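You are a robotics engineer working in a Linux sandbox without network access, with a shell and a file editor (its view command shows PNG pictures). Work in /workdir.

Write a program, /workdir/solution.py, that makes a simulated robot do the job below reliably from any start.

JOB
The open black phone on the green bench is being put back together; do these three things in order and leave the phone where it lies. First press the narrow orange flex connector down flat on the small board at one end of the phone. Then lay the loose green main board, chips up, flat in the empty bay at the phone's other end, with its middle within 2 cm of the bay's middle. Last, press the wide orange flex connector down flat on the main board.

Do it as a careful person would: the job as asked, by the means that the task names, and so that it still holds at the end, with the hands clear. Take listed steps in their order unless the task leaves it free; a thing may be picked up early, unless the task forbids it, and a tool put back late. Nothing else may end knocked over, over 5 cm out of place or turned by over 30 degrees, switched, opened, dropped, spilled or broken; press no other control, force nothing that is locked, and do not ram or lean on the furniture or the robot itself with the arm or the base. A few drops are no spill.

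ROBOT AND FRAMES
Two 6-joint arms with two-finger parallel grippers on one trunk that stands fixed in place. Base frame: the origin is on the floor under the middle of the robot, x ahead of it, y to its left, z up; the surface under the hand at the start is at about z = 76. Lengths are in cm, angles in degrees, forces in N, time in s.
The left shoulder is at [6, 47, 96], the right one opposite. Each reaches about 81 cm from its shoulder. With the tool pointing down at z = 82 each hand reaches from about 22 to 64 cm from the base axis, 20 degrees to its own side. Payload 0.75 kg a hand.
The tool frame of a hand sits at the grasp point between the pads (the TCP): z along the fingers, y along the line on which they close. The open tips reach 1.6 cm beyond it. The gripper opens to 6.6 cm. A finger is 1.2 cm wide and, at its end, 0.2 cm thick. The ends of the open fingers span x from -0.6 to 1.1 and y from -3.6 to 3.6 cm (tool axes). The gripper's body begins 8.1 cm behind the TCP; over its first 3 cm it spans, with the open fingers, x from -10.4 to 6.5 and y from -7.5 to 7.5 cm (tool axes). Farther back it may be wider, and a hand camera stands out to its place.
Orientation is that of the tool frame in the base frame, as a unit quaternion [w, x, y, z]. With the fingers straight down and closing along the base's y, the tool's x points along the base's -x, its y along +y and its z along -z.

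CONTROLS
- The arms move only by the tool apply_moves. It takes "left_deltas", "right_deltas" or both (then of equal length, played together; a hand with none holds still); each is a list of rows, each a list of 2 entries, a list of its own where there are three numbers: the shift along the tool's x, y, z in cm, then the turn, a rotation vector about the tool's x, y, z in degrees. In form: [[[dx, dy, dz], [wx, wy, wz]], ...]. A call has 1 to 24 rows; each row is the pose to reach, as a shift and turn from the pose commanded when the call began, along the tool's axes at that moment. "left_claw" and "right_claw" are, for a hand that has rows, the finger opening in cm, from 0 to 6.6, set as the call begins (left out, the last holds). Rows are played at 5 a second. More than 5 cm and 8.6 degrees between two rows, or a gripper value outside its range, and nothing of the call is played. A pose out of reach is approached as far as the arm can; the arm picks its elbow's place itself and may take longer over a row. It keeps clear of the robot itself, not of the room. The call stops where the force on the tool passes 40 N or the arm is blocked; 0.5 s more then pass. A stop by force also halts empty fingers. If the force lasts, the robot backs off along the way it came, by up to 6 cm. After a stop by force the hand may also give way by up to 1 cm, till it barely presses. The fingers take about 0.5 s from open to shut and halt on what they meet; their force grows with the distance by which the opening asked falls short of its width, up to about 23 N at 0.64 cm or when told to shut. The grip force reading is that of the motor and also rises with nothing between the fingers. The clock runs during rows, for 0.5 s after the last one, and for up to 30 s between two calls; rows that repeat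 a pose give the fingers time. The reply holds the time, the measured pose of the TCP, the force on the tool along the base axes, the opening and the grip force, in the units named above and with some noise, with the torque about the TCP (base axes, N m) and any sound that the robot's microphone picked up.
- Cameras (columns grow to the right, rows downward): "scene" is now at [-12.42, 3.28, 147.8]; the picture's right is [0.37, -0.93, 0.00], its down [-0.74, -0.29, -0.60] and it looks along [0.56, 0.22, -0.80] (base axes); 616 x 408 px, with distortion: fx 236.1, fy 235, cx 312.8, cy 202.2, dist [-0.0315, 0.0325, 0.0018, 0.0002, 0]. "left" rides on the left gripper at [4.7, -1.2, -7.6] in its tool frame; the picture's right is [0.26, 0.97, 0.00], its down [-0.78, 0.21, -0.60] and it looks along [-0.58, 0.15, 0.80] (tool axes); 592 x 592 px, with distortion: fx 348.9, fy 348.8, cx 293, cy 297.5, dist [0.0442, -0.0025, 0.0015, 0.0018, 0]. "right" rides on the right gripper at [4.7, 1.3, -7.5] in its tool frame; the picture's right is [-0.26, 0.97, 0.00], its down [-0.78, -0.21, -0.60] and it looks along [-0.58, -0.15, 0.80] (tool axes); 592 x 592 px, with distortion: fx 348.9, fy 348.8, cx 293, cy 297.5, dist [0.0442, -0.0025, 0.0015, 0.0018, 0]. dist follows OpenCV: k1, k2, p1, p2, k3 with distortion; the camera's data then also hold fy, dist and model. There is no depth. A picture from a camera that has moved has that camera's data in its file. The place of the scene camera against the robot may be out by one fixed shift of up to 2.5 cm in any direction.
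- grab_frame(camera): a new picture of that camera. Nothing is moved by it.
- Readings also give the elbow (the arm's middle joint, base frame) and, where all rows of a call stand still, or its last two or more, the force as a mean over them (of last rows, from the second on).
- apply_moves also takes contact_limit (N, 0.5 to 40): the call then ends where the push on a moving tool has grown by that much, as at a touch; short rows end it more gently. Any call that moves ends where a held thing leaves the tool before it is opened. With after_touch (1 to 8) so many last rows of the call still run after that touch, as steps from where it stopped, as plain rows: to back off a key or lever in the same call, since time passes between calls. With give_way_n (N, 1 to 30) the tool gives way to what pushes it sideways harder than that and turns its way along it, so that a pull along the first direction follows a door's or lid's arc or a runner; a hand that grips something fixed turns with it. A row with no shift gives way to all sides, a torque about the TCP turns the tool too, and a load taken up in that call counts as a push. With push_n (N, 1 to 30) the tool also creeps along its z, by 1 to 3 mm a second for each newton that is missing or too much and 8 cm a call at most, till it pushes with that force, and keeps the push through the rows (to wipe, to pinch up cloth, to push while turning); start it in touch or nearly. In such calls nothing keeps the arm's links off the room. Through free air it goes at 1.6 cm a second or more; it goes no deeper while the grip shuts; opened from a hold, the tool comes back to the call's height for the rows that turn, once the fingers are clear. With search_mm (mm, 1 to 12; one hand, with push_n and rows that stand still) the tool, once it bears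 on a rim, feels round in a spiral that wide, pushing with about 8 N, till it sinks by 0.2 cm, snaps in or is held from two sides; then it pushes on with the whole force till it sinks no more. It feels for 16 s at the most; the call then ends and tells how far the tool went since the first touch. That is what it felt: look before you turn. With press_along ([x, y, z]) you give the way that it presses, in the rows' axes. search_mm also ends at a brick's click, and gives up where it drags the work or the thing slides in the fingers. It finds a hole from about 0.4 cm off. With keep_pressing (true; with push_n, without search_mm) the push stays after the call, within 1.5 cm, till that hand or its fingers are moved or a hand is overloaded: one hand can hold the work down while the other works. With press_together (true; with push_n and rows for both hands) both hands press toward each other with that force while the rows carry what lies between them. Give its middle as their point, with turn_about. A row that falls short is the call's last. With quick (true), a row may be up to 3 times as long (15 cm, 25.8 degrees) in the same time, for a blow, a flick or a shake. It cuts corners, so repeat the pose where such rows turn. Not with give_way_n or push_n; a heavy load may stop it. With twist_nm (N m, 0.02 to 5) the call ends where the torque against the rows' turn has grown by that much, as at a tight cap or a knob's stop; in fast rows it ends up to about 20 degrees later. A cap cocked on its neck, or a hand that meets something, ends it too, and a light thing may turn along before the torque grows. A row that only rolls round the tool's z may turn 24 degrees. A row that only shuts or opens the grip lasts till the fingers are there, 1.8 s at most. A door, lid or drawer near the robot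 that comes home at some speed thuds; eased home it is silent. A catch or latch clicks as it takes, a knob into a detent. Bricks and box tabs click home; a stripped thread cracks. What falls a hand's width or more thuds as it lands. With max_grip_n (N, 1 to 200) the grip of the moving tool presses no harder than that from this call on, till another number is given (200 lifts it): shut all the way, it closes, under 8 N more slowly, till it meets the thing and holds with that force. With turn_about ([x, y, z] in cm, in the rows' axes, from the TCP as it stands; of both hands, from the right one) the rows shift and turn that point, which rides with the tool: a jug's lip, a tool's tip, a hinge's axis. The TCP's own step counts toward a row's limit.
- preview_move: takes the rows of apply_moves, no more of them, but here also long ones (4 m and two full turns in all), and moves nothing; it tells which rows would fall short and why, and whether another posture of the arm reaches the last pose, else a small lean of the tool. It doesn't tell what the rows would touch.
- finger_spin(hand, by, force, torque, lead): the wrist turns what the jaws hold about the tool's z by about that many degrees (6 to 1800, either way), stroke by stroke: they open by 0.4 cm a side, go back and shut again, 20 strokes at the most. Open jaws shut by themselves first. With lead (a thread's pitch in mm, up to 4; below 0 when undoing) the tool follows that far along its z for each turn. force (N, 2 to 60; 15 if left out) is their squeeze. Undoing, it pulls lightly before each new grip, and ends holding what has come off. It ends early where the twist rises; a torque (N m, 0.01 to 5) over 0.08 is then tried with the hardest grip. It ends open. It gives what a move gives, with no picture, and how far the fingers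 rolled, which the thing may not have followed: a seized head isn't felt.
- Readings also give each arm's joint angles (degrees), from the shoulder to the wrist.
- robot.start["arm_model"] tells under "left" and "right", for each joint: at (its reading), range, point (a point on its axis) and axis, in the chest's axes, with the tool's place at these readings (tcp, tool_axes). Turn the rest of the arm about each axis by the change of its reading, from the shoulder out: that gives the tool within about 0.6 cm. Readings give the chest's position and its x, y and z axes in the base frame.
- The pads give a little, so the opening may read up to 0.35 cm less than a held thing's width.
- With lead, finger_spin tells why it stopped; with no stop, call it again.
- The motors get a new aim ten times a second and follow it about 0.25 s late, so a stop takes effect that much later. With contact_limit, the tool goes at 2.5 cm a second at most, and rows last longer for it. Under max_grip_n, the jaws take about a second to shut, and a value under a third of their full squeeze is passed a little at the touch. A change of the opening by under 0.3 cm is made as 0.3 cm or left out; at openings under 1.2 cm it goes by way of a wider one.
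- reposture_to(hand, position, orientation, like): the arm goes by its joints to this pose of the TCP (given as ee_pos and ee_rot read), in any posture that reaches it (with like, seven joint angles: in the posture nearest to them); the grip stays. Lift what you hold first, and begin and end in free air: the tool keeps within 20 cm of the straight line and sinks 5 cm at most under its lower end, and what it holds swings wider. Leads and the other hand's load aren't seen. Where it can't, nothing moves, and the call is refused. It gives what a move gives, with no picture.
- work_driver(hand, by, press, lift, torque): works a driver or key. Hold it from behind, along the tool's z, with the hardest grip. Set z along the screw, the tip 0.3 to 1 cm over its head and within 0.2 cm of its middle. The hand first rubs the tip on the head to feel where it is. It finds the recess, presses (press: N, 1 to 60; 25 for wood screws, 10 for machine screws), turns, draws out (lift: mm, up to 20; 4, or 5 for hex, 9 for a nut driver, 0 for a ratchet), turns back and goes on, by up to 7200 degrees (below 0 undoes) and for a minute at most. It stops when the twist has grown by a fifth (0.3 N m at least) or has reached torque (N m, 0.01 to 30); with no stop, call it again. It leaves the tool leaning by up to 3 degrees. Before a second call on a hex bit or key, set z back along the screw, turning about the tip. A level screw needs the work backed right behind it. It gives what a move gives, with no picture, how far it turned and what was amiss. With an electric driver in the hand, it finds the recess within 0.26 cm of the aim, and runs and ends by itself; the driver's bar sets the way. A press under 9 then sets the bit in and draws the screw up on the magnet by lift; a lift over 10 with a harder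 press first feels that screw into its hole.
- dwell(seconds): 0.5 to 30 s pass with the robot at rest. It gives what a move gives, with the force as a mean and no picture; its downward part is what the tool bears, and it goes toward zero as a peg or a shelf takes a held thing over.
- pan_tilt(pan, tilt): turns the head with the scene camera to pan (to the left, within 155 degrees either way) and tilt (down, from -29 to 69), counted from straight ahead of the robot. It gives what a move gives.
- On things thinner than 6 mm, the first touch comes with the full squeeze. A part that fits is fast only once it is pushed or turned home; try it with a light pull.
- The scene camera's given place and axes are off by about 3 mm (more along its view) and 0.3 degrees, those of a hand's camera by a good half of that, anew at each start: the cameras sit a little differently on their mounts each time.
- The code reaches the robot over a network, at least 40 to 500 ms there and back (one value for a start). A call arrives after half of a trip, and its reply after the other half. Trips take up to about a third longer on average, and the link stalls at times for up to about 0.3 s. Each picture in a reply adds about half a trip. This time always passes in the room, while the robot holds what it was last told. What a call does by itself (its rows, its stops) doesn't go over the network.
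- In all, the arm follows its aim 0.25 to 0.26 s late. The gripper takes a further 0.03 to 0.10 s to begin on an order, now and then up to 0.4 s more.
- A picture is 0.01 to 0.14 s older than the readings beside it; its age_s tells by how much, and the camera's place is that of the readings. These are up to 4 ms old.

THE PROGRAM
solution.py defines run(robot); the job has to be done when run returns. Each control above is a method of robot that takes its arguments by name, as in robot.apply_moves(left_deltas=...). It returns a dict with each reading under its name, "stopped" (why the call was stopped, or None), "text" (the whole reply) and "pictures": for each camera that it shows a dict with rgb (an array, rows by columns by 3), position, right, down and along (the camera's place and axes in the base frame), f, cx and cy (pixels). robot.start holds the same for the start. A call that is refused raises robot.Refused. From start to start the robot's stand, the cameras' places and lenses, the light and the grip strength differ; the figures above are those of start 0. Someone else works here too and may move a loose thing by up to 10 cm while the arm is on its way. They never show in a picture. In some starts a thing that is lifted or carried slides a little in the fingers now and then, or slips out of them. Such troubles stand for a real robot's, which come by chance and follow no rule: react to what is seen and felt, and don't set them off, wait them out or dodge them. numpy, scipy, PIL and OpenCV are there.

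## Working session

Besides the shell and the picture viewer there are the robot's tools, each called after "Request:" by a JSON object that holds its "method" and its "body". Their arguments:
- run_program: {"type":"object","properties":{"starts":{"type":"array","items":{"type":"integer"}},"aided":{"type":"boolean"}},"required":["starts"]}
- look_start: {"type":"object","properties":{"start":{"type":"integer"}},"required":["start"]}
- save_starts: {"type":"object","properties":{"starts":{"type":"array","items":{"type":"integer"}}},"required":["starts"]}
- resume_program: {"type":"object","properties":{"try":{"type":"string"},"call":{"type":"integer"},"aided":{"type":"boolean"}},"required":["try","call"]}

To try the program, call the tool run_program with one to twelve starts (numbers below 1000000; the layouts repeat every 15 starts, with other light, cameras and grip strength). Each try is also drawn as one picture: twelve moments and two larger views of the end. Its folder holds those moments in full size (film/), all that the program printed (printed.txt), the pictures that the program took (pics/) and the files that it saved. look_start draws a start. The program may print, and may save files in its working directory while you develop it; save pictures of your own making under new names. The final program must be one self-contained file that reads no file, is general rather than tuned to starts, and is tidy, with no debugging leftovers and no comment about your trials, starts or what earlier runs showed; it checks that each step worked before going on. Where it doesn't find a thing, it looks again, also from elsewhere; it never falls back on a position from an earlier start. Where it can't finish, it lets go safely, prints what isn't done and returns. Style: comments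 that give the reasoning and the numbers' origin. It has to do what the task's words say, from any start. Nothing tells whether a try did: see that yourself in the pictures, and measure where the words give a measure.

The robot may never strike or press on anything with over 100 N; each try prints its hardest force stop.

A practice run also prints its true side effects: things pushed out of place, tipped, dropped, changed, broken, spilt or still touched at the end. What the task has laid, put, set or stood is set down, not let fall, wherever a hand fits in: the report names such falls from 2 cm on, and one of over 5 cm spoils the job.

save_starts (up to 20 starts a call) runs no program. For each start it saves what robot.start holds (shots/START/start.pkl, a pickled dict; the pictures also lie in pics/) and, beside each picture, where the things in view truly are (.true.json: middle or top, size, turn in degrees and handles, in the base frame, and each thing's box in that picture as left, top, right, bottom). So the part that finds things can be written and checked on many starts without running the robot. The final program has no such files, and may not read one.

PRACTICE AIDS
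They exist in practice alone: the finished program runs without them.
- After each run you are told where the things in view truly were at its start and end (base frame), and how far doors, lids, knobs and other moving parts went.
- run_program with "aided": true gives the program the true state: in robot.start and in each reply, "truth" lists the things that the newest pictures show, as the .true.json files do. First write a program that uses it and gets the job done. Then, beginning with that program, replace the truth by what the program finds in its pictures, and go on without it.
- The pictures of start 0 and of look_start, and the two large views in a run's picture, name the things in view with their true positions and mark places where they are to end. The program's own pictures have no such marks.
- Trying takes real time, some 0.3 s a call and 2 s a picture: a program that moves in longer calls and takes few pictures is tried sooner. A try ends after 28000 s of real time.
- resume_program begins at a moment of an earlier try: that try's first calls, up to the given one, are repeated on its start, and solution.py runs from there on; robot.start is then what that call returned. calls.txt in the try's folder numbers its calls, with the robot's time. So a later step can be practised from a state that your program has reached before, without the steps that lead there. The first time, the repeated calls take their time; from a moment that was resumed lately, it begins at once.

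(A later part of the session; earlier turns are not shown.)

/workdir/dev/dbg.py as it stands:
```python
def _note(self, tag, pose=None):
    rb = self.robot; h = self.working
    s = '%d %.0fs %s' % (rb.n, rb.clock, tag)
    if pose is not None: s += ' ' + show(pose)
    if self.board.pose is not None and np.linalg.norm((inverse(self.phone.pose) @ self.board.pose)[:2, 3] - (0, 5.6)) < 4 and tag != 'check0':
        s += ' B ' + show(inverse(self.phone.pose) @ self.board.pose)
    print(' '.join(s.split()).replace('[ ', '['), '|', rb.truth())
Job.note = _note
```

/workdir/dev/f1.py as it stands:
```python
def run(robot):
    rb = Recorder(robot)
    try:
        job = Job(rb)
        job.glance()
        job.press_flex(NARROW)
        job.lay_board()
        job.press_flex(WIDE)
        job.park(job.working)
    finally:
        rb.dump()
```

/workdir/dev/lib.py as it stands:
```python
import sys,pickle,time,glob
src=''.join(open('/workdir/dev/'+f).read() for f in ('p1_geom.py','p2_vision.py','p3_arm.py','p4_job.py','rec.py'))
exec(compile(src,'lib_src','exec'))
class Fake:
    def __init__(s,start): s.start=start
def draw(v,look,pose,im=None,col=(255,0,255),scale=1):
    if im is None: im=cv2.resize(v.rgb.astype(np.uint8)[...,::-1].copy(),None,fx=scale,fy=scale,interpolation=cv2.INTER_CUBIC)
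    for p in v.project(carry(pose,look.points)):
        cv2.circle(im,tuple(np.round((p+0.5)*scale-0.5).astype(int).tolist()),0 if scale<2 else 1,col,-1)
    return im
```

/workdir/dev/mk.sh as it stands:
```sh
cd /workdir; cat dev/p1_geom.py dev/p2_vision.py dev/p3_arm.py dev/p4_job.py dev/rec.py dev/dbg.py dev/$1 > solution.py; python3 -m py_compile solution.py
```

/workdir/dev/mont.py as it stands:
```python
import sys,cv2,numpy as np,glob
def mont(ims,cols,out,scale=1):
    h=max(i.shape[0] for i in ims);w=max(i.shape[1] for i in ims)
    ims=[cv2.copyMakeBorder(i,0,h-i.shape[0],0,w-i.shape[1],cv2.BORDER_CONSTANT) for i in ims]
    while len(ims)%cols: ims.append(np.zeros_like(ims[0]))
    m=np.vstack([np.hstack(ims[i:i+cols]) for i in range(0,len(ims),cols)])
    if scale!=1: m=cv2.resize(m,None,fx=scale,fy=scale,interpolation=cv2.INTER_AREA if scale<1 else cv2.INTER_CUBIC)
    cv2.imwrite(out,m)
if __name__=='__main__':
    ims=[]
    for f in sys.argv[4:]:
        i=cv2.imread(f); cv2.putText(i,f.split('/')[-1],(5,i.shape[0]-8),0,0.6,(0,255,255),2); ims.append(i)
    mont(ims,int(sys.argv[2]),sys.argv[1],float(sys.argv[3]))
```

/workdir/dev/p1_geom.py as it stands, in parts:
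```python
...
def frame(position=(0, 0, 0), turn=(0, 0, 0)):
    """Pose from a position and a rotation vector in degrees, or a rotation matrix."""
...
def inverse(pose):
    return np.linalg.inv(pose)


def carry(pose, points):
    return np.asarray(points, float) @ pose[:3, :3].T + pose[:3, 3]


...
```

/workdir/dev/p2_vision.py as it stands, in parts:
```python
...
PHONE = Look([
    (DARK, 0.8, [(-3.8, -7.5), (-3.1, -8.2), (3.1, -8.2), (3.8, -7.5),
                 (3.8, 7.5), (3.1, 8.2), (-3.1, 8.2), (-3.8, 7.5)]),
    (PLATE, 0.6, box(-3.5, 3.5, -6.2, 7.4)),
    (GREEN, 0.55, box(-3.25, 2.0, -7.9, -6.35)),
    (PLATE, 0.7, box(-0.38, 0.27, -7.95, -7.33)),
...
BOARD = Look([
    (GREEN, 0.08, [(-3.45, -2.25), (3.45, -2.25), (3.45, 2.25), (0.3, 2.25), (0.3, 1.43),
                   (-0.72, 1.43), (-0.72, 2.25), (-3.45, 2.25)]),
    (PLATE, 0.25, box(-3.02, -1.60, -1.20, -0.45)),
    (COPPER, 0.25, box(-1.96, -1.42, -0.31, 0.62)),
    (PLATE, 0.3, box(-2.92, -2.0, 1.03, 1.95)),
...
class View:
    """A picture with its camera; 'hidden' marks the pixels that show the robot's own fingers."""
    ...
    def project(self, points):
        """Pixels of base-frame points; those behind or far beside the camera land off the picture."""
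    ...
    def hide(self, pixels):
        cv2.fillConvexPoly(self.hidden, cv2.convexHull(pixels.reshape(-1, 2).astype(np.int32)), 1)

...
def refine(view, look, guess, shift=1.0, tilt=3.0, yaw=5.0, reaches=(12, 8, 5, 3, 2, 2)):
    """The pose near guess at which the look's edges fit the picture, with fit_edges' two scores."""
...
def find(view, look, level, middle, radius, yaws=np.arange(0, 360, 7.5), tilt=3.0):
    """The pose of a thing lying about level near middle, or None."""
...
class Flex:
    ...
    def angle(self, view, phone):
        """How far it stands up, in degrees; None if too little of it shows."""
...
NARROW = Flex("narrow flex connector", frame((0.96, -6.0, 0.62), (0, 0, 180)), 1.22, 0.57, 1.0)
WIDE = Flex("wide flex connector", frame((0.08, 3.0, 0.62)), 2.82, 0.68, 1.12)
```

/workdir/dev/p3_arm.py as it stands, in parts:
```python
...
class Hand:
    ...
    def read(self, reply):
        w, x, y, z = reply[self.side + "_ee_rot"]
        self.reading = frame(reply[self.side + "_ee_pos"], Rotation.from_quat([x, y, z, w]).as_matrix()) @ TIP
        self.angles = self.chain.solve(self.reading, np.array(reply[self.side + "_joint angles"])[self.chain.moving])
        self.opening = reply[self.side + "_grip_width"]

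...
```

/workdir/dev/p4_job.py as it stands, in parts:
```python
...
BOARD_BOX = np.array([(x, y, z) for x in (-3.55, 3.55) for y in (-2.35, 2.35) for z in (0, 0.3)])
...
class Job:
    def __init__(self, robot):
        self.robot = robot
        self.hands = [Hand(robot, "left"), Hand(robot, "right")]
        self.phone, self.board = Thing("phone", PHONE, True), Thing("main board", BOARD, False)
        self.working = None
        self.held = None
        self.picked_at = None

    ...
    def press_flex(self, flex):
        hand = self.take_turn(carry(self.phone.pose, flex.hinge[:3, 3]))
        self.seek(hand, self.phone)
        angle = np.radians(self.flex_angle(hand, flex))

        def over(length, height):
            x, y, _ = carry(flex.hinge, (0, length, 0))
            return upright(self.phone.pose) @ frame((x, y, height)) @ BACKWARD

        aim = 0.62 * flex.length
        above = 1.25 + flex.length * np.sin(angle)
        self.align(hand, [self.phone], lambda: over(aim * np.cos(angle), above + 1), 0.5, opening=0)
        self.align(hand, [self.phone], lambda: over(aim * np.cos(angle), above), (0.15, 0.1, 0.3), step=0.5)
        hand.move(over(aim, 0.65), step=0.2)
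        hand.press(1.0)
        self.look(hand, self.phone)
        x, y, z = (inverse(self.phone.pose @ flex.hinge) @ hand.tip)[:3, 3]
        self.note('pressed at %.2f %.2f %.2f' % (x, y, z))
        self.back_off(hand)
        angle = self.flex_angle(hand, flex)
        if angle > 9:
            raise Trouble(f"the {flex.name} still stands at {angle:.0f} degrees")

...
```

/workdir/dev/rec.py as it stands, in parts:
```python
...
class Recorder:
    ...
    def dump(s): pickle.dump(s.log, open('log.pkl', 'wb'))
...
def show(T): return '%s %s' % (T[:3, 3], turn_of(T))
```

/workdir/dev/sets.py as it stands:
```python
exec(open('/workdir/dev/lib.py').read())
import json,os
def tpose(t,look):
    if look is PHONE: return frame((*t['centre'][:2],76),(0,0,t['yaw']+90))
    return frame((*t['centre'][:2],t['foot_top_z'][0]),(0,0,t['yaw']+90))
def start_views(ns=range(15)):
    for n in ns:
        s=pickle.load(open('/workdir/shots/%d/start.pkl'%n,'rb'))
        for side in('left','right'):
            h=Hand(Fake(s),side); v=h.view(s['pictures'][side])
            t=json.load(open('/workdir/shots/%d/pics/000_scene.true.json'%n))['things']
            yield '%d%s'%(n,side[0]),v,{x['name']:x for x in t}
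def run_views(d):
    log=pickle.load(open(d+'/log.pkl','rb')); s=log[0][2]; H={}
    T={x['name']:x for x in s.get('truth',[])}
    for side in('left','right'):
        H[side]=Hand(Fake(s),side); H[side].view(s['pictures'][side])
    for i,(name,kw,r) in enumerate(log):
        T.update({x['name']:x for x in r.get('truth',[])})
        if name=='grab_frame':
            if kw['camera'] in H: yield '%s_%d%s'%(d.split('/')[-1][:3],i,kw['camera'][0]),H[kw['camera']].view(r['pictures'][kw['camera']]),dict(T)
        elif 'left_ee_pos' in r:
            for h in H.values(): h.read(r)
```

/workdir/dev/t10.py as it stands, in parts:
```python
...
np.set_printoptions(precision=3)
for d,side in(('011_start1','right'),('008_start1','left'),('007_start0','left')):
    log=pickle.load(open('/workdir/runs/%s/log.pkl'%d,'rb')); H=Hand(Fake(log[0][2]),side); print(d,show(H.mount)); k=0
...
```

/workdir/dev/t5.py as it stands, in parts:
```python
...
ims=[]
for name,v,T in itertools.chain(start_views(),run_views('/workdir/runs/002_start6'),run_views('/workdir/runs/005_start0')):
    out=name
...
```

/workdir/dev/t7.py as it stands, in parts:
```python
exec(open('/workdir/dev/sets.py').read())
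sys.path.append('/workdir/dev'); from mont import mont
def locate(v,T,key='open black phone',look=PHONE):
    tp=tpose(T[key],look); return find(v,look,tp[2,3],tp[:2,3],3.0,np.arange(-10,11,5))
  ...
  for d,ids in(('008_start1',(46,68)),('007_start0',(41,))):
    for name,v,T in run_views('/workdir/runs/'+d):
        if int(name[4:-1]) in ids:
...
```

View /workdir/v/a.png

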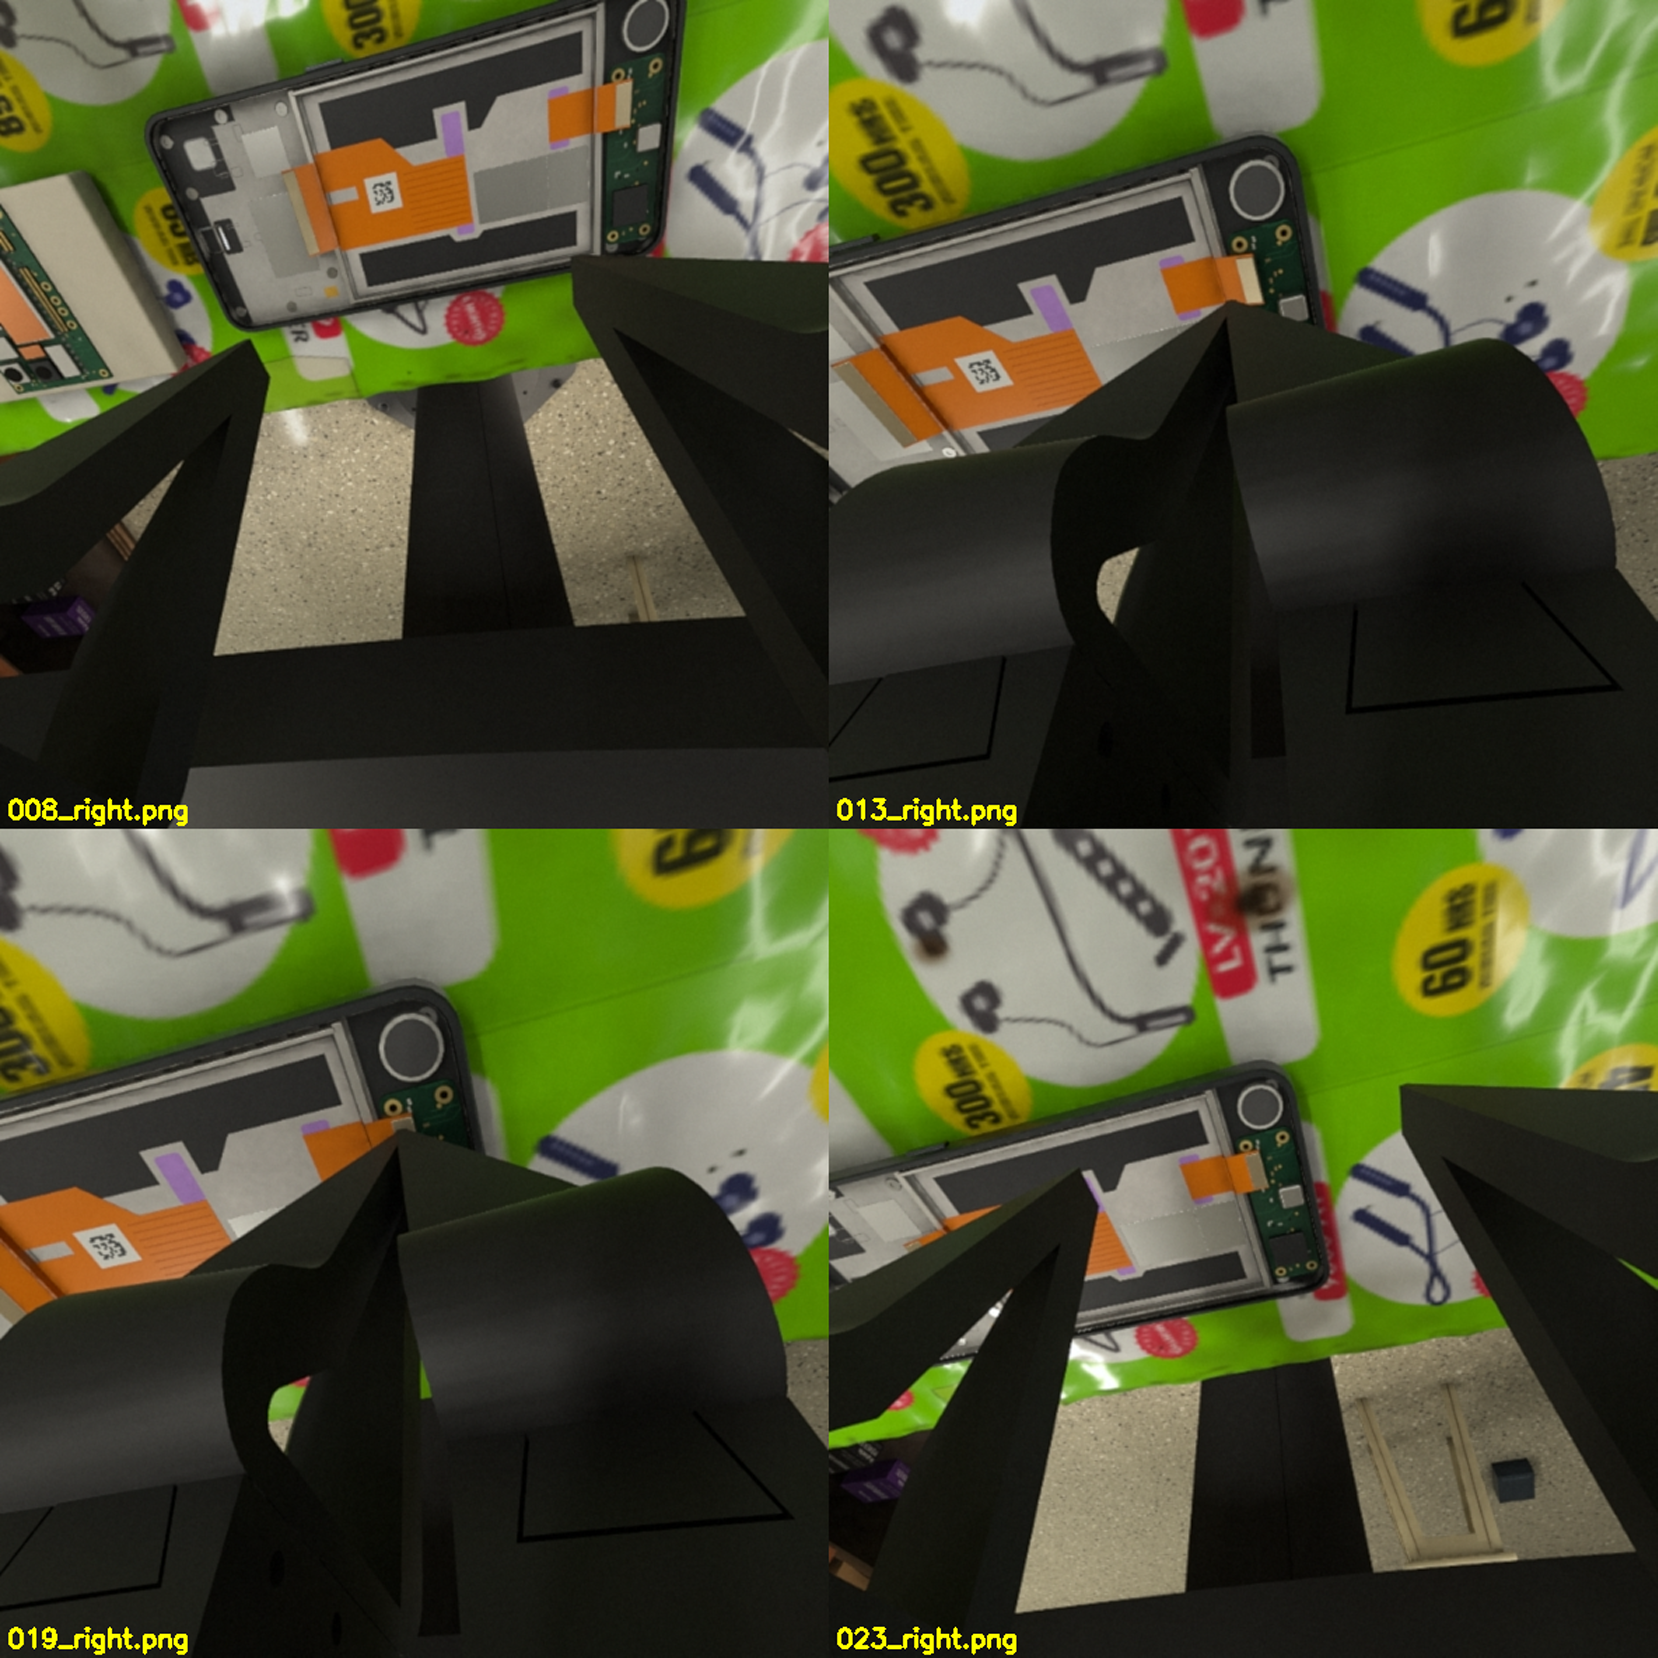

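```bash
cd /workdir; cat dev/t7.py; cat > dev/t11.py <<'E'
exec(open('/workdir/dev/sets.py').read())
from mont import mont
import sys
out=[]
def crop(v,phone,flex,ang,tag):
    S=6
    c=view_c=v.project(carry(phone@flex.hinge,np.array([(0,0.4,0.1)])))[0]
    R=45
    x0,y0=int(c[0])-R,int(c[1])-R
    im=cv2.warpAffine(v.raw[...,::-1].copy(),np.float32([[S,0,-x0*S+(S-1)/2],[0,S,-y0*S+(S-1)/2]]),(2*R*S,2*R*S),flags=cv2.INTER_CUBIC)
    for p in v.project(carry(phone@flex.hinge@frame(turn=(ang,0,0)),flex.points)):
        cv2.circle(im,tuple(np.round((p-(x0,y0)+0.5)*S-0.5).astype(int).tolist()),1,(255,0,0),-1)
    for p in v.project(carry(phone,PHONE.points)):
        cv2.circle(im,tuple(np.round((p-(x0,y0)+0.5)*S-0.5).astype(int).tolist()),1,(255,0,255),-1)
    cv2.putText(im,tag,(5,20),0,0.6,(0,255,255),2)
    return im
_i=View.__init__
def ii(s,p): _i(s,p); s.raw=p['rgb']
View.__init__=ii
for d in('011_start1','012_start1'):
    for tag,v,T in run_views('/workdir/runs/'+d):
        g=tpose(T['open black phone'],PHONE)
        p=find(v,PHONE,76,g[:2,3],5,np.arange(-15,16,5),3)
        if p is None: print(tag,'none'); continue
        t=[x for n,x in T.items() if 'narrow' in n][0]['now']
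        a=NARROW.angle(v,p)
        print(tag,t,a,refine(v,PHONE,p,reaches=(2,2))[1:], show(inverse(p)@v.pose))
        out.append(crop(v,p,NARROW,t,'%s t%.0f'%(tag,t)))
mont([out[i] for i in (0,1,2,8,9,10,11,12,14) if i<len(out)],3,'/workdir/v/a.png')
E
cd dev; python3 t11.py
```

```text
exec(open('/workdir/dev/sets.py').read())
sys.path.append('/workdir/dev'); from mont import mont
def locate(v,T,key='open black phone',look=PHONE):
    tp=tpose(T[key],look); return find(v,look,tp[2,3],tp[:2,3],3.0,np.arange(-10,11,5))
def ortho(v,pose,xs,ys,s=130):
    x,y=np.meshgrid(np.arange(xs[0],xs[1],1/s),np.arange(ys[1],ys[0],-1/s))
    im=v.colours(v.project(carry(pose,np.dstack([x,y,0*x])))).astype(np.uint8)[...,::-1].copy()
    for gx in np.arange(np.ceil(xs[0]*2)/2,xs[1],0.5):
        c=int((gx-xs[0])*s); im[::6,c]=(255,255,0); cv2.putText(im,'%.1f'%gx,(c,12),0,0.4,(255,255,0),1)
    for gy in np.arange(np.ceil(ys[0]*2)/2,ys[1],0.5):
        r=min(int((ys[1]-gy)*s),len(im)-1); im[r,::6]=(255,255,0); cv2.putText(im,'%.1f'%gy,(0,r),0,0.4,(255,255,0),1)
    return im
if __name__=='__main__':
  ims=[]
  for d,ids in(('008_start1',(46,68)),('007_start0',(41,))):
    for name,v,T in run_views('/workdir/runs/'+d):
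        if int(name[4:-1]) in ids:
            p=locate(v,T); a=T['wide flex connector']['now']; print(name,a)
            ims.append(ortho(v,p@frame((0,3,0.62),(a,0,0)),(-1.9,2.1),(-0.5,1.6)))
  V=list(run_views('/workdir/runs/004_start0'))
  for name,v,T in (V[0],V[2],V[-1]):
    p=locate(v,T); a=T['narrow flex connector']['now']; print(name,a)
    ims.append(ortho(v,p@frame((0,-6,0.62),(0,0,180))@frame(turn=(a,0,0)),(-3,1),(-0.5,1.6)))
  mont(ims,3,'/workdir/v/a.png')
011_6r 22.0 25.091903318295103 (np.float64(0.9137931034482759), np.int64(265)) [ 2.96 -1.44 18.61] [  98.04 -120.04  -39.84]
011_8r 22.0 22.19627015300497 (np.float64(0.9171597633136095), np.int64(155)) [ 7.02 -7.78 13.33] [  93.53 -121.2   -39.92]
011_10r 22.0 22.519530326702572 (np.float64(0.803921568627451), np.int64(123)) [ 5.59 -6.6  12.32] [  91.48 -119.09  -36.88]
011_12r 22.0 None (np.float64(0.8161764705882353), np.int64(111)) [ 5.51 -6.96 11.36] [  91.87 -119.9   -36.7 ]
011_32r none
011_34r none
011_36r none
011_38r none
011_40r none
012_6r 22.0 26.175552961495708 (np.float64(0.9137931034482759), np.int64(265)) [ 3.   -1.45 18.82] [  98.13 -120.11  -39.95]
012_8r 22.0 21.29241685655318 (np.float64(0.9119496855345912), np.int64(145)) [ 7.   -7.86 13.19] [  93.39 -121.07  -39.72]
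012_10r 22.0 23.02218568541745 (np.float64(0.7610062893081762), np.int64(121)) [ 5.51 -6.79 12.3 ] [  91.33 -118.98  -36.46]
012_12r 22.0 None (np.float64(0.8208955223880597), np.int64(110)) [ 5.46 -7.2  11.2 ] [  91.71 -119.68  -36.64]
012_15r none
012_18r 1.4 9.0970864474119 (np.float64(0.92), np.int64(138)) [ 7.39 -7.98 13.12] [  93.03 -121.28  -39.83]
```

View /workdir/v/a.png

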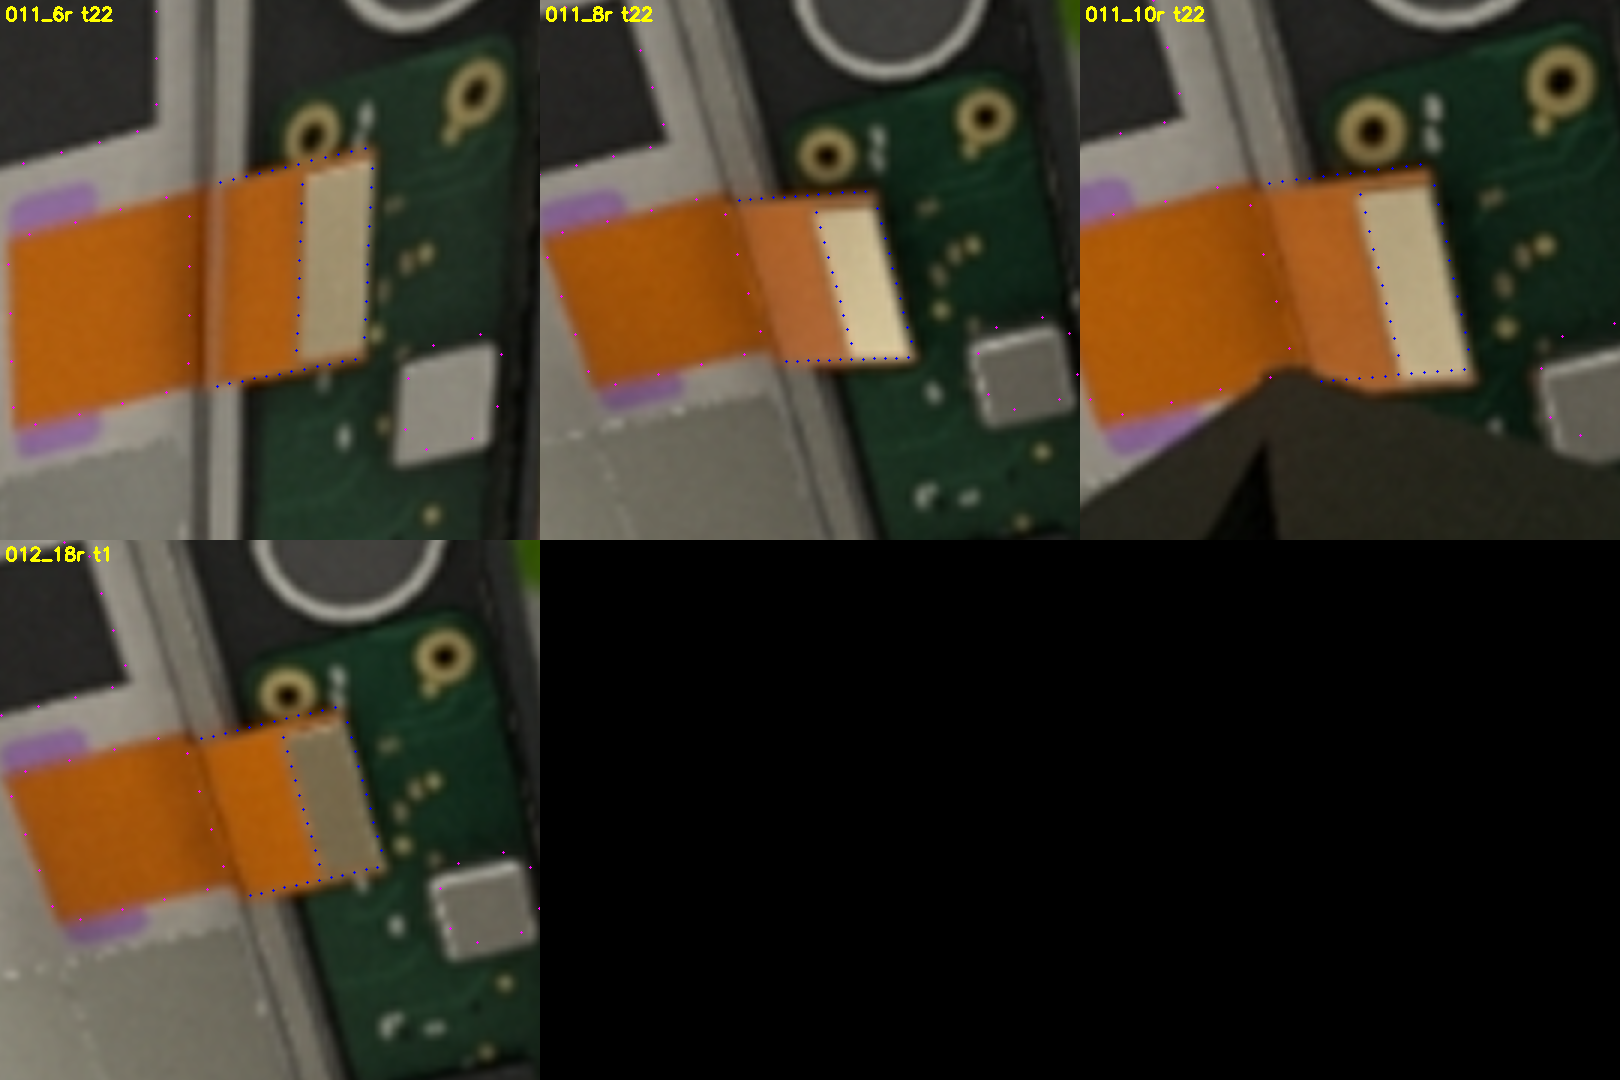

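```bash
cd /workdir/dev; python3 - <<'E'
import json
t=json.load(open('/workdir/shots/1/pics/000_scene.true.json'))['things']
for x in t:
    if 'flex' in x['name'] or 'board' in x['name'] or 'phone' in x['name'] or 'bay' in x['name']: print(x)
E
cat > t12.py <<'E'
exec(open('/workdir/dev/sets.py').read())
data=[]
for d in('004_start0','005_start0','006_start0','007_start0','008_start1','011_start1','012_start1'):
    try:
      for tag,v,T in run_views('/workdir/runs/'+d):
        if 'open black phone' not in T: continue
        g=tpose(T['open black phone'],PHONE)
        b=T.get('main board')
        if b: v.hide(v.project(carry(tpose(b,BOARD),BOARD_BOX)))
        p=find(v,PHONE,76,g[:2,3],5,np.arange(-15,16,5),3)
        if p is None: continue
        for f in (NARROW,WIDE):
            if f.name not in T: continue
            t=T[f.name]['now']
            a=f.angle(v,p)
            if a is not None:
                print(tag,f.name[:4],t,'%.1f'%a,(inverse(p@f.hinge)@v.pose)[:3,3])
                v.rgb=v.rgb.astype(np.float16)
                data.append((tag,f.name,t,p,copy.copy(v))); v.rgb=v.rgb.astype(np.float32)
    except Exception as e: print(d,repr(e))
pickle.dump([(a,b,c,d,e.__dict__) for a,b,c,d,e in data],open('/tmp/flex.pkl','wb'))
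E
python3 t12.py
```

```text
{'name': 'narrow flex connector', 'centre': [44.0, -8.5, 76.8], 'handles': [[44.0, -8.8, 77.0]], 'moves': 'turns', 'axis': [-1.0, 0.0, 0.0], 'pivot': [43.0, -8.0, 76.6], 'now': 22.0, 'shut_open': [0.0, 100.0]}
{'name': 'main board', 'centre': [42.0, 14.0, 77.4], 'size': [4.5, 6.9, 0.3], 'yaw': -90.0, 'tilt': 0, 'foot_top_z': [77.2, 77.5], 'box': [327, 162, 344, 180]}
{'name': 'main board bay', 'top': [43.0, 3.6, 76.3], 'size': [4.0, 6.0], 'yaw': -89.0}
{'name': 'wide flex connector', 'centre': [43.1, 1.7, 76.9], 'handles': [[43.1, 1.9, 77.0]], 'moves': 'turns', 'axis': [1.0, 0.0, 0.0], 'pivot': [43.0, 1.0, 76.6], 'now': 24.0, 'shut_open': [0.0, 100.0]}
{'name': 'charging board', 'centre': [42.4, -9.1, 76.5], 'size': [1.6, 5.2, 0.3], 'yaw': -90.0, 'tilt': 0, 'foot_top_z': [76.4, 76.7], 'box': [398, 182, 404, 195]}
{'name': 'open black phone', 'centre': [43.0, -2.0, 76.4], 'size': [16.4, 7.6, 0.9], 'yaw': -90.0, 'tilt': 0, 'foot_top_z': [76.0, 76.9], 'box': [356, 168, 407, 197]}
004_2r narr 22.0 19.5 [ 5.56 -4.56 18.42]
004_2r wide 24.0 22.3 [-4.68 -4.44 18.42]
004_39r narr 1.4 -1.2 [ 4.15 -0.44 11.18]
004_41r narr 1.4 7.6 [ 4.13 -0.42 13.41]
005_3l narr 22.0 16.5 [  2.23 -14.38  25.56]
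005_3l wide 24.0 28.1 [-1.35  5.38 25.56]
006_3l narr 22.0 15.0 [  2.19 -14.35  25.56]
006_3l wide 24.0 27.3 [-1.31  5.35 25.56]
007_3l narr 22.0 86.0 [ -0.02 -14.46  25.35]
007_3l wide 24.0 50.8 [ 0.9   5.46 25.35]
008_4l wide 24.0 29.2 [-1.45  7.95 22.55]
008_26l wide 24.0 28.8 [-0.4   5.95 10.73]
008_68l wide -0.0 91.3 [ 0.63  0.9  12.06]
011_6r narr 22.0 25.1 [-2.   -4.56 17.99]
011_6r wide 24.0 25.0 [ 2.88 -4.44 17.99]
011_8r narr 22.0 22.2 [-6.06  1.78 12.71]
011_10r narr 22.0 22.5 [-4.63  0.6  11.7 ]
012_6r narr 22.0 26.2 [-2.04 -4.55 18.2 ]
012_6r wide 24.0 25.6 [ 2.92 -4.45 18.2 ]
012_8r narr 22.0 21.3 [-6.04  1.86 12.57]
012_10r narr 22.0 23.0 [-4.55  0.79 11.68]
012_18r narr 1.4 9.1 [-6.43  1.98 12.5 ]
```

```bash
cd /workdir; sed -i 's/if angle > 9:/if angle > 14:/' dev/p4_job.py; sh dev/mk.sh f1.py
```

```text
(no output)
```

Request:
{"method": "run_program", "body": {"starts": [1,3], "aided": true}}

```text
start 1: the program crashed; ended at 40 s after 20 calls; force stops 0; side effects: none; picture: runs/013_start1/film.png
truly, at the start (base frame, cm): narrow flex connector middle [44.0, -8.5, 76.8], turned to 22.0 degrees (shut 0.0, open 100.0); main board middle [42.0, 14.0, 77.4], turned -90.0 degrees; main board bay top [43.0, 3.6, 76.3], turned -89.0 degrees; wide flex connector middle [43.1, 1.7, 76.9], turned to 24.0 degrees (shut 0.0, open 100.0); charging board middle [42.4, -9.1, 76.5], turned -90.0 degrees; open black phone middle [43.0, -2.0, 76.4], turned -90.0 degrees; ceramic soldering tile middle [42.0, 14.0, 76.6], turned -90.0 degrees; alcohol dabber pot middle [53.5, 22.5, 78.6], turned -90.0 degrees; warmer dial middle [60.5, -9.5, 79.8], turned to 0.0 degrees (shut 0.0, open 270.0); warmer switch middle [61.1, -14.8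, 79.8], turned to -11.0 degrees (shut -11.0, open 11.0); flux jar lid middle [55.0, -27.0, 78.8], turned -90.0 degrees; flux swab middle [44.1, -31.0, 76.3], turned -4.0 degrees; flux jar middle [55.0, -27.0, 77.5], turned -90.0 degrees; opening pick middle [53.9, 30.1, 76.1], turned 10.0 degrees; opening pick middle [54.8, 33.7, 76.1], turned -40.0 degrees; screen warmer middle [68.0, -7.0, 80.5], turned -90.0 degrees
truly, at the end (base frame, cm): main board middle [42.0, 14.0, 77.4], turned -90.0 degrees; main board bay top [43.0, 3.6, 76.3], turned -88.0 degrees; wide flex connector middle [43.1, 1.7, 76.9], turned to 24.0 degrees (shut 0.0, open 100.0); ceramic soldering tile middle [42.0, 14.0, 76.6], turned -90.0 degrees; flux swab middle [44.1, -31.0, 76.3], turned -4.0 degrees; alcohol dabber pot middle [53.5, 22.5, 78.6], turned -90.0 degrees; charging board middle [42.4, -9.1, 76.5], turned -90.0 degrees; flux jar lid middle [55.0, -27.0, 78.8], turned -90.0 degrees; opening pick middle [53.9, 30.1, 76.1], turned 10.0 degrees; flux jar middle [55.0, -27.0, 77.5], turned -90.0 degrees; opening pick middle [54.8, 33.7, 76.1], turned -40.0 degrees; screw tray middle [48.4, 44.5, 76.9], turned -90.0 degrees; open black phone middle [43.0, -2.0, 76.4], turned -90.0 degrees; warmer switch middle [61.1, -14.8, 79.8], turned to -11.0 degrees (shut -11.0, open 11.0); board brush middle [62.4, 30.3, 76.4], turned -10.0 degrees; warmer dial middle [60.5, -9.5, 79.8], turned to 0.0 degrees (shut 0.0, open 270.0)
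truly, parts that move: narrow flex connector turns from 0 (shut) to 100 (open) degrees: 22 at the start, 0.6 to 22 on the way, 1.4 at the end; wide flex connector turns from 0 (shut) to 100 (open) degrees: 24 at the start, 24 to 24 on the way, 24 at the end; warmer dial turns from 0 (shut) to 270 (open) degrees: 0 at the start, 0 to 0 on the way, 0 at the end; warmer switch turns from -11 (shut) to 11 (open) degrees: -11 at the start, -11 to -11 on the way, -11 at the end; bench drawer slides from 0 (shut) to 320 (open) mm: 0 at the start, 0 to 0 on the way, 0 at the end; test button slides from 0 (shut) to 2 (open) mm: -0 at the start, -0 to -0 on the way, -0 at the end; power key slides from 0 (shut) to 1 (open) mm: -0 at the start, -0 to -0 on the way, -0 at the end
8 24s angle 22.319552163542376 | b 42.0,14.0,77.4 y0 t0 n22 p 43.0,-2.0,76.4 y0 t0 w24
10 25s align [0.04 -0.24 0.14] [-0.2 0.08 -0.04] | b 42.0,14.0,77.4 y0 t0 n22 p 43.0,-2.0,76.4 y0 t0 w24
12 27s align [0.14 0.03 0.01] [0.14 -0.14 -0.03] | b 42.0,14.0,77.4 y0 t0 n22 p 43.0,-2.0,76.4 y0 t0 w24
15 32s pressed at -0.05 0.58 0.14 | b 42.0,14.0,77.4 y0 t0 n1 p 43.0,-2.0,76.4 y0 t0 w24
18 36s angle 8.815505442031125 | b 42.0,14.0,77.4 y0 t0 n1 p 43.0,-2.0,76.4 y0 t0 w24
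Traceback (most recent call last):
  File "solution.py", line 767, in run
    job.lay_board()
    ~~~~~~~~~~~~~^^
  File "solution.py", line 705, in lay_board
    self.seek(hand, self.phone)
    ~~~~~~~~~^^^^^^^^^^^^^^^^^^
  File "solution.py", line 582, in seek
    hand.travel(hand.within_reach(frame((spot[0] - 1, spot[1], BENCH + height)) @ BACKWARD), OPEN)
    ~~~~~~~~~~~^^^^^^^^^^^^^^^^^^^^^^^^^^^^^^^^^^^^^^^^^^^^^^^^^^^^^^^^^^^^^^^^^^^^^^^^^^^^^^^^^^^
  File "solution.py", line 464, in travel
    self.move(start, middle, goal, step=3.5, opening=opening)
    ~~~~~~~~~^^^^^^^^^^^^^^^^^^^^^^^^^^^^^^^^^^^^^^^^^^^^^^^^
  File "solution.py", line 451, in move
    self.send(rows + [rows[-1]] * 2 + [path[-1] + self.sag], opening)
    ~~~~~~~~~^^^^^^^^^^^^^^^^^^^^^^^^^^^^^^^^^^^^^^^^^^^^^^^^^^^^^^^^
  File "solution.py", line 416, in send
    reply = self.robot.apply_moves(**order)
  File "solution.py", line 734, in call
    r = getattr(s.robot, name)(**kw); s.n += 1; s.last = r; s.clock = r.get('clock', s.clock)
Refused: row 1 steps farther than a row can; nothing moved

start 3: the program crashed; ended at 166 s after 148 calls; force stops 0; side effects: none; picture: runs/013_start3/film.png
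truly, at the start (base frame, cm): narrow flex connector middle [34.0, -8.5, 76.8], turned to 22.0 degrees (shut 0.0, open 100.0); main board middle [32.0, 14.0, 77.4], turned -90.0 degrees; main board bay top [33.0, 3.6, 76.3], turned -89.0 degrees; wide flex connector middle [33.1, 1.7, 76.9], turned to 24.0 degrees (shut 0.0, open 100.0); alcohol dabber pot middle [43.5, 22.5, 78.6], turned -90.0 degrees; charging board middle [32.4, -9.1, 76.5], turned -90.0 degrees; open black phone middle [33.0, -2.0, 76.4], turned -90.0 degrees; ceramic soldering tile middle [32.0, 14.0, 76.6], turned -90.0 degrees; power key middle [36.9, -0.1, 76.4], slid to -0.0 (shut 0.0, open 0.1); opening pick middle [43.9, 30.1, 76.1], turned 10.0 degrees; opening pick middle [44.8, 33.7, 76.1], turned -40.0 degrees; test button middle [54.2, 12.1, 78.0], slid to -0.0 (shut 0.0, open 0.2); board brush middle [52.4, 30.3, 76.4], turned -10.0 degrees; warmer dial middle [50.5, -9.5, 79.8], turned to 0.0 degrees (shut 0.0, open 270.0); opening pick middle [44.4, 37.0, 76.1], turned -90.0 degrees; cell tester middle [58.0, 15.5, 77.2], turned -90.0 degrees
truly, at the end (base frame, cm): narrow flex connector middle [34.1, -8.5, 76.6], turned to 1.6 degrees (shut 0.0, open 100.0); main board middle [33.1, 3.7, 76.7], turned -90.0 degrees; main board bay top [33.1, 3.7, 76.3], turned -89.0 degrees; wide flex connector middle [33.2, 1.4, 77.2], turned to 65.8 degrees (shut 0.0, open 100.0); open black phone middle [33.1, -1.9, 76.4], turned -90.0 degrees; power key middle [37.0, 0.0, 76.4], slid to -0.0 (shut 0.0, open 0.1); charging board middle [32.5, -9.0, 76.5], turned -90.0 degrees; ceramic soldering tile middle [32.1, 13.4, 76.6], turned -89.0 degrees; flux swab middle [34.1, -31.0,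 76.3], turned -4.0 degrees; warmer dial middle [50.5, -9.5, 79.8], turned to 0.0 degrees (shut 0.0, open 270.0); bench drawer middle [41.3, -4.2, 65.9], slid to 0.0 (shut 0.0, open 32.0); flux jar lid middle [45.0, -27.0, 78.8], turned -90.0 degrees; flux jar middle [45.0, -27.0, 77.5], turned -90.0 degrees; alcohol dabber pot middle [43.5, 22.5, 78.6], turned -90.0 degrees; warmer switch middle [51.1, -14.8, 79.8], turned to -11.0 degrees (shut -11.0, open 11.0); screen warmer middle [58.0, -7.0, 80.5], turned -90.0 degrees
truly, parts that move: narrow flex connector turns from 0 (shut) to 100 (open) degrees: 22 at the start, 0.3 to 22 on the way, 1.6 at the end; wide flex connector turns from 0 (shut) to 100 (open) degrees: 24 at the start, 24 to 65.8 on the way, 65.8 at the end; power key slides from 0 (shut) to 1 (open) mm: -0 at the start, -0 to -0 on the way, -0 at the end; test button slides from 0 (shut) to 2 (open) mm: -0 at the start, -0 to -0 on the way, -0 at the end; warmer dial turns from 0 (shut) to 270 (open) degrees: 0 at the start, 0 to 0 on the way, 0 at the end; warmer switch turns from -11 (shut) to 11 (open) degrees: -11 at the start, -11 to -11 on the way, -11 at the end; bench drawer slides from 0 (shut) to 320 (open) mm: 0 at the start, 0 to 0 on the way, 0 at the end
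1,-2.0,76.4 y0 t0 w24
82 109s align [-0.03 0.09 0.14] [-0.17 0.23 -0.01] B [0.03 6.82 1.12] [7.32 -0.25 -0.02] | b 33.2,4.9,77.3 y0 t8 n1 p 33.1,-2.0,76.4 y0 t0 w24
104 126s align [-0.03 -0.07 0.02] [-0.59 -0.24 -0.04] B [0.03 7. 0.99] [7.75 0.27 -0.02] | b 33.2,5.0,77.2 y0 t9 n1 p 33.1,-2.0,76.4 y0 t0 w24
106 128s align [-0.06 0.09 -0.07] [-0.25 0.09 -0.19] B [0.06 5.84 0.89] [7.38 0.14 -0.21] | b 33.2,3.9,77.1 y-1 t8 n1 p 33.1,-2.0,76.4 y0 t0 w24
108 130s align [-0.06 -0.15 0.17] [-0.16 0.2 0.38] B [0.06 5.74 1.16] [7.25 -0.02 0.35] | b 33.3,3.7,77.4 y0 t8 n1 p 33.1,-2.1,76.4 y0 t0 w48
135 151s align [-0.07 -0. 0.06] [-1.01 2.06 0.04] B [0.08 5.58 1.12] [8.14 -1.82 -0.12] | b 33.2,3.7,77.4 y0 t9 n2 p 33.1,-1.9,76.4 y0 t0 w66
137 152s align [0.02 -0.01 -0.02] [-0.19 -0.11 0.15] B [-0.02 5.61 0.94] [7.3 0.24 0.14] | b 33.2,3.7,77.1 y0 t8 n2 p 33.1,-1.9,76.4 y0 t0 w66
139 154s released B [-0.13 5.56 0.46] [-1.09 0.23 0.04] | b 33.1,3.7,76.7 y0 t0 n2 p 33.1,-1.9,76.4 y0 t0 w66
142 159s check B [-0.12 5.56 0.4 ] [-1.27 -0.62 0.08] | b 33.1,3.7,76.7 y0 t0 n2 p 33.1,-1.9,76.4 y0 t0 w66
Traceback (most recent call last):
  File "solution.py", line 768, in run
    job.press_flex(WIDE)
    ~~~~~~~~~~~~~~^^^^^^
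  File "solution.py", line 636, in press_flex
    angle = np.radians(self.flex_angle(hand, flex))
                       ~~~~~~~~~~~~~~~^^^^^^^^^^^^
  File "solution.py", line 626, in flex_angle
    hand.move(upright(self.phone.pose) @ frame((middle[0] + shift, middle[1], 4)) @ BACKWARD, opening=OPEN)
    ~~~~~~~~~^^^^^^^^^^^^^^^^^^^^^^^^^^^^^^^^^^^^^^^^^^^^^^^^^^^^^^^^^^^^^^^^^^^^^^^^^^^^^^^^^^^^^^^^^^^^^^
  File "solution.py", line 451, in move
    self.send(rows + [rows[-1]] * 2 + [path[-1] + self.sag], opening)
    ~~~~~~~~~^^^^^^^^^^^^^^^^^^^^^^^^^^^^^^^^^^^^^^^^^^^^^^^^^^^^^^^^
  File "solution.py", line 416, in send
    reply = self.robot.apply_moves(**order)
  File "solution.py", line 734, in call
    r = getattr(s.robot, name)(**kw); s.n += 1; s.last = r; s.clock = r.get('clock', s.clock)
Refused: row 1 steps farther than a row can; nothing moved
```

```bash
cd /workdir; cut -c1-220 runs/013_start3/printed.txt | head -50; cat runs/013_start1/calls.txt | cut -c1-200 | tail -5; ls runs/013_start3/pics | grep png | tr '\n' ' '
```

```text
6 17s angle 27.42423891636256 | b 32.0,14.0,77.4 y0 t0 n22 p 33.0,-2.0,76.4 y0 t0 w24
8 19s align [-0.05 0.02 0.29] [-0.23 0.15 -0.11] | b 32.0,14.0,77.4 y0 t0 n22 p 33.0,-2.0,76.4 y0 t0 w24
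10 21s align [-0.03 -0.05 0.17] [-0.24 0.04 -0.15] | b 32.0,14.0,77.4 y0 t0 n22 p 33.0,-2.0,76.4 y0 t0 w24
13 26s pressed at 0.29 0.78 0.11 | b 32.0,14.0,77.4 y0 t0 n0 p 33.0,-2.0,76.4 y0 t0 w24
16 30s angle 9.252362134787612 | b 32.0,14.0,77.4 y0 t0 n1 p 33.0,-2.0,76.4 y0 t0 w24
26 62s align [-0.02 -0.2 0.26] [-1.21 0.27 0.49] | b 32.0,14.0,77.4 y0 t0 n1 p 33.0,-2.0,76.4 y0 t0 w24
28 64s align [-0.21 -0.05 0.15] [0.05 0.71 0.23] | b 32.0,14.0,77.4 y0 t0 n1 p 33.0,-2.0,76.4 y0 t0 w24
55 85s align [0.04 -0.09 0.05] [-0.98 0.85 -0.02] | b 32.0,14.0,77.4 y0 t0 n1 p 33.0,-2.0,76.4 y0 t0 w24
57 87s down [-0.08 -0.19 0.06] [0.09 0.21 -0.26] | b 32.0,13.9,77.4 y0 t0 n1 p 33.0,-2.0,76.4 y0 t0 w24
61 91s held 4.39 [-2.62 0.08 -0.07] [-0.67 0.61 178.78] | b 32.2,14.1,78.2 y-1 t0 n1 p 33.0,-2.0,76.4 y0 t0 w24
63 94s align [0.23 -0.42 -0.31] [-0.2 -0.05 1.3 ] B [-0.23 7.64 1.94] [7.35 0.04 1.29] | b 32.9,5.7,78.1 y1 t8 n1 p 33.0,-2.0,76.4 y0 t0 w24
65 96s align [-0.07 0.01 -0.16] [-0.18 0.26 0.22] B [0.07 6.95 0.82] [7.34 -0.22 0.21] | b 33.2,5.0,77.0 y0 t8 n1 p 33.1,-2.0,76.4 y0 t0 w24
82 109s align [-0.03 0.09 0.14] [-0.17 0.23 -0.01] B [0.03 6.82 1.12] [7.32 -0.25 -0.02] | b 33.2,4.9,77.3 y0 t8 n1 p 33.1,-2.0,76.4 y0 t0 w24
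104 126s align [-0.03 -0.07 0.02] [-0.59 -0.24 -0.04] B [0.03 7. 0.99] [7.75 0.27 -0.02] | b 33.2,5.0,77.2 y0 t9 n1 p 33.1,-2.0,76.4 y0 t0 w24
106 128s align [-0.06 0.09 -0.07] [-0.25 0.09 -0.19] B [0.06 5.84 0.89] [7.38 0.14 -0.21] | b 33.2,3.9,77.1 y-1 t8 n1 p 33.1,-2.0,76.4 y0 t0 w24
108 130s align [-0.06 -0.15 0.17] [-0.16 0.2 0.38] B [0.06 5.74 1.16] [7.25 -0.02 0.35] | b 33.3,3.7,77.4 y0 t8 n1 p 33.1,-2.1,76.4 y0 t0 w48
135 151s align [-0.07 -0. 0.06] [-1.01 2.06 0.04] B [0.08 5.58 1.12] [8.14 -1.82 -0.12] | b 33.2,3.7,77.4 y0 t9 n2 p 33.1,-1.9,76.4 y0 t0 w66
137 152s align [0.02 -0.01 -0.02] [-0.19 -0.11 0.15] B [-0.02 5.61 0.94] [7.3 0.24 0.14] | b 33.2,3.7,77.1 y0 t8 n2 p 33.1,-1.9,76.4 y0 t0 w66
139 154s released B [-0.13 5.56 0.46] [-1.09 0.23 0.04] | b 33.1,3.7,76.7 y0 t0 n2 p 33.1,-1.9,76.4 y0 t0 w66
142 159s check B [-0.12 5.56 0.4 ] [-1.27 -0.62 0.08] | b 33.1,3.7,76.7 y0 t0 n2 p 33.1,-1.9,76.4 y0 t0 w66
Traceback (most recent call last):
  File "solution.py", line 768, in run
    job.press_flex(WIDE)
    ~~~~~~~~~~~~~~^^^^^^
  File "solution.py", line 636, in press_flex
    angle = np.radians(self.flex_angle(hand, flex))
                       ~~~~~~~~~~~~~~~^^^^^^^^^^^^
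  File "solution.py", line 626, in flex_angle
    hand.move(upright(self.phone.pose) @ frame((middle[0] + shift, middle[1], 4)) @ BACKWARD, opening=OPEN)
    ~~~~~~~~~^^^^^^^^^^^^^^^^^^^^^^^^^^^^^^^^^^^^^^^^^^^^^^^^^^^^^^^^^^^^^^^^^^^^^^^^^^^^^^^^^^^^^^^^^^^^^^
  File "solution.py", line 451, in move
    self.send(rows + [rows[-1]] * 2 + [path[-1] + self.sag], opening)
    ~~~~~~~~~^^^^^^^^^^^^^^^^^^^^^^^^^^^^^^^^^^^^^^^^^^^^^^^^^^^^^^^^
  File "solution.py", line 416, in send
    reply = self.robot.apply_moves(**order)
  File "solution.py", line 734, in call
    r = getattr(s.robot, name)(**kw); s.n += 1; s.last = r; s.clock = r.get('clock', s.clock)
Refused: row 1 steps farther than a row can; nothing moved
15 31.6 s grab_frame
16 34.8 s apply_moves
17 36.3 s apply_moves
18 36.4 s grab_frame
19 40.2 s apply_moves
000_left.png 000_right.png 000_scene.png 005_right.png 008_right.png 010_right.png 012_right.png 016_right.png 020_right.png 030_left.png 033_left.png 035_left.png 038_left.png 068_left.png 071_left.png 073_left.png 075_left.png 078_left.png 080_left.png 099_left.png 124_left.png 126_left.png 128_left.png 158_left.png 160_left.png 163_left.png 166_left.png 172_left.png 
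```

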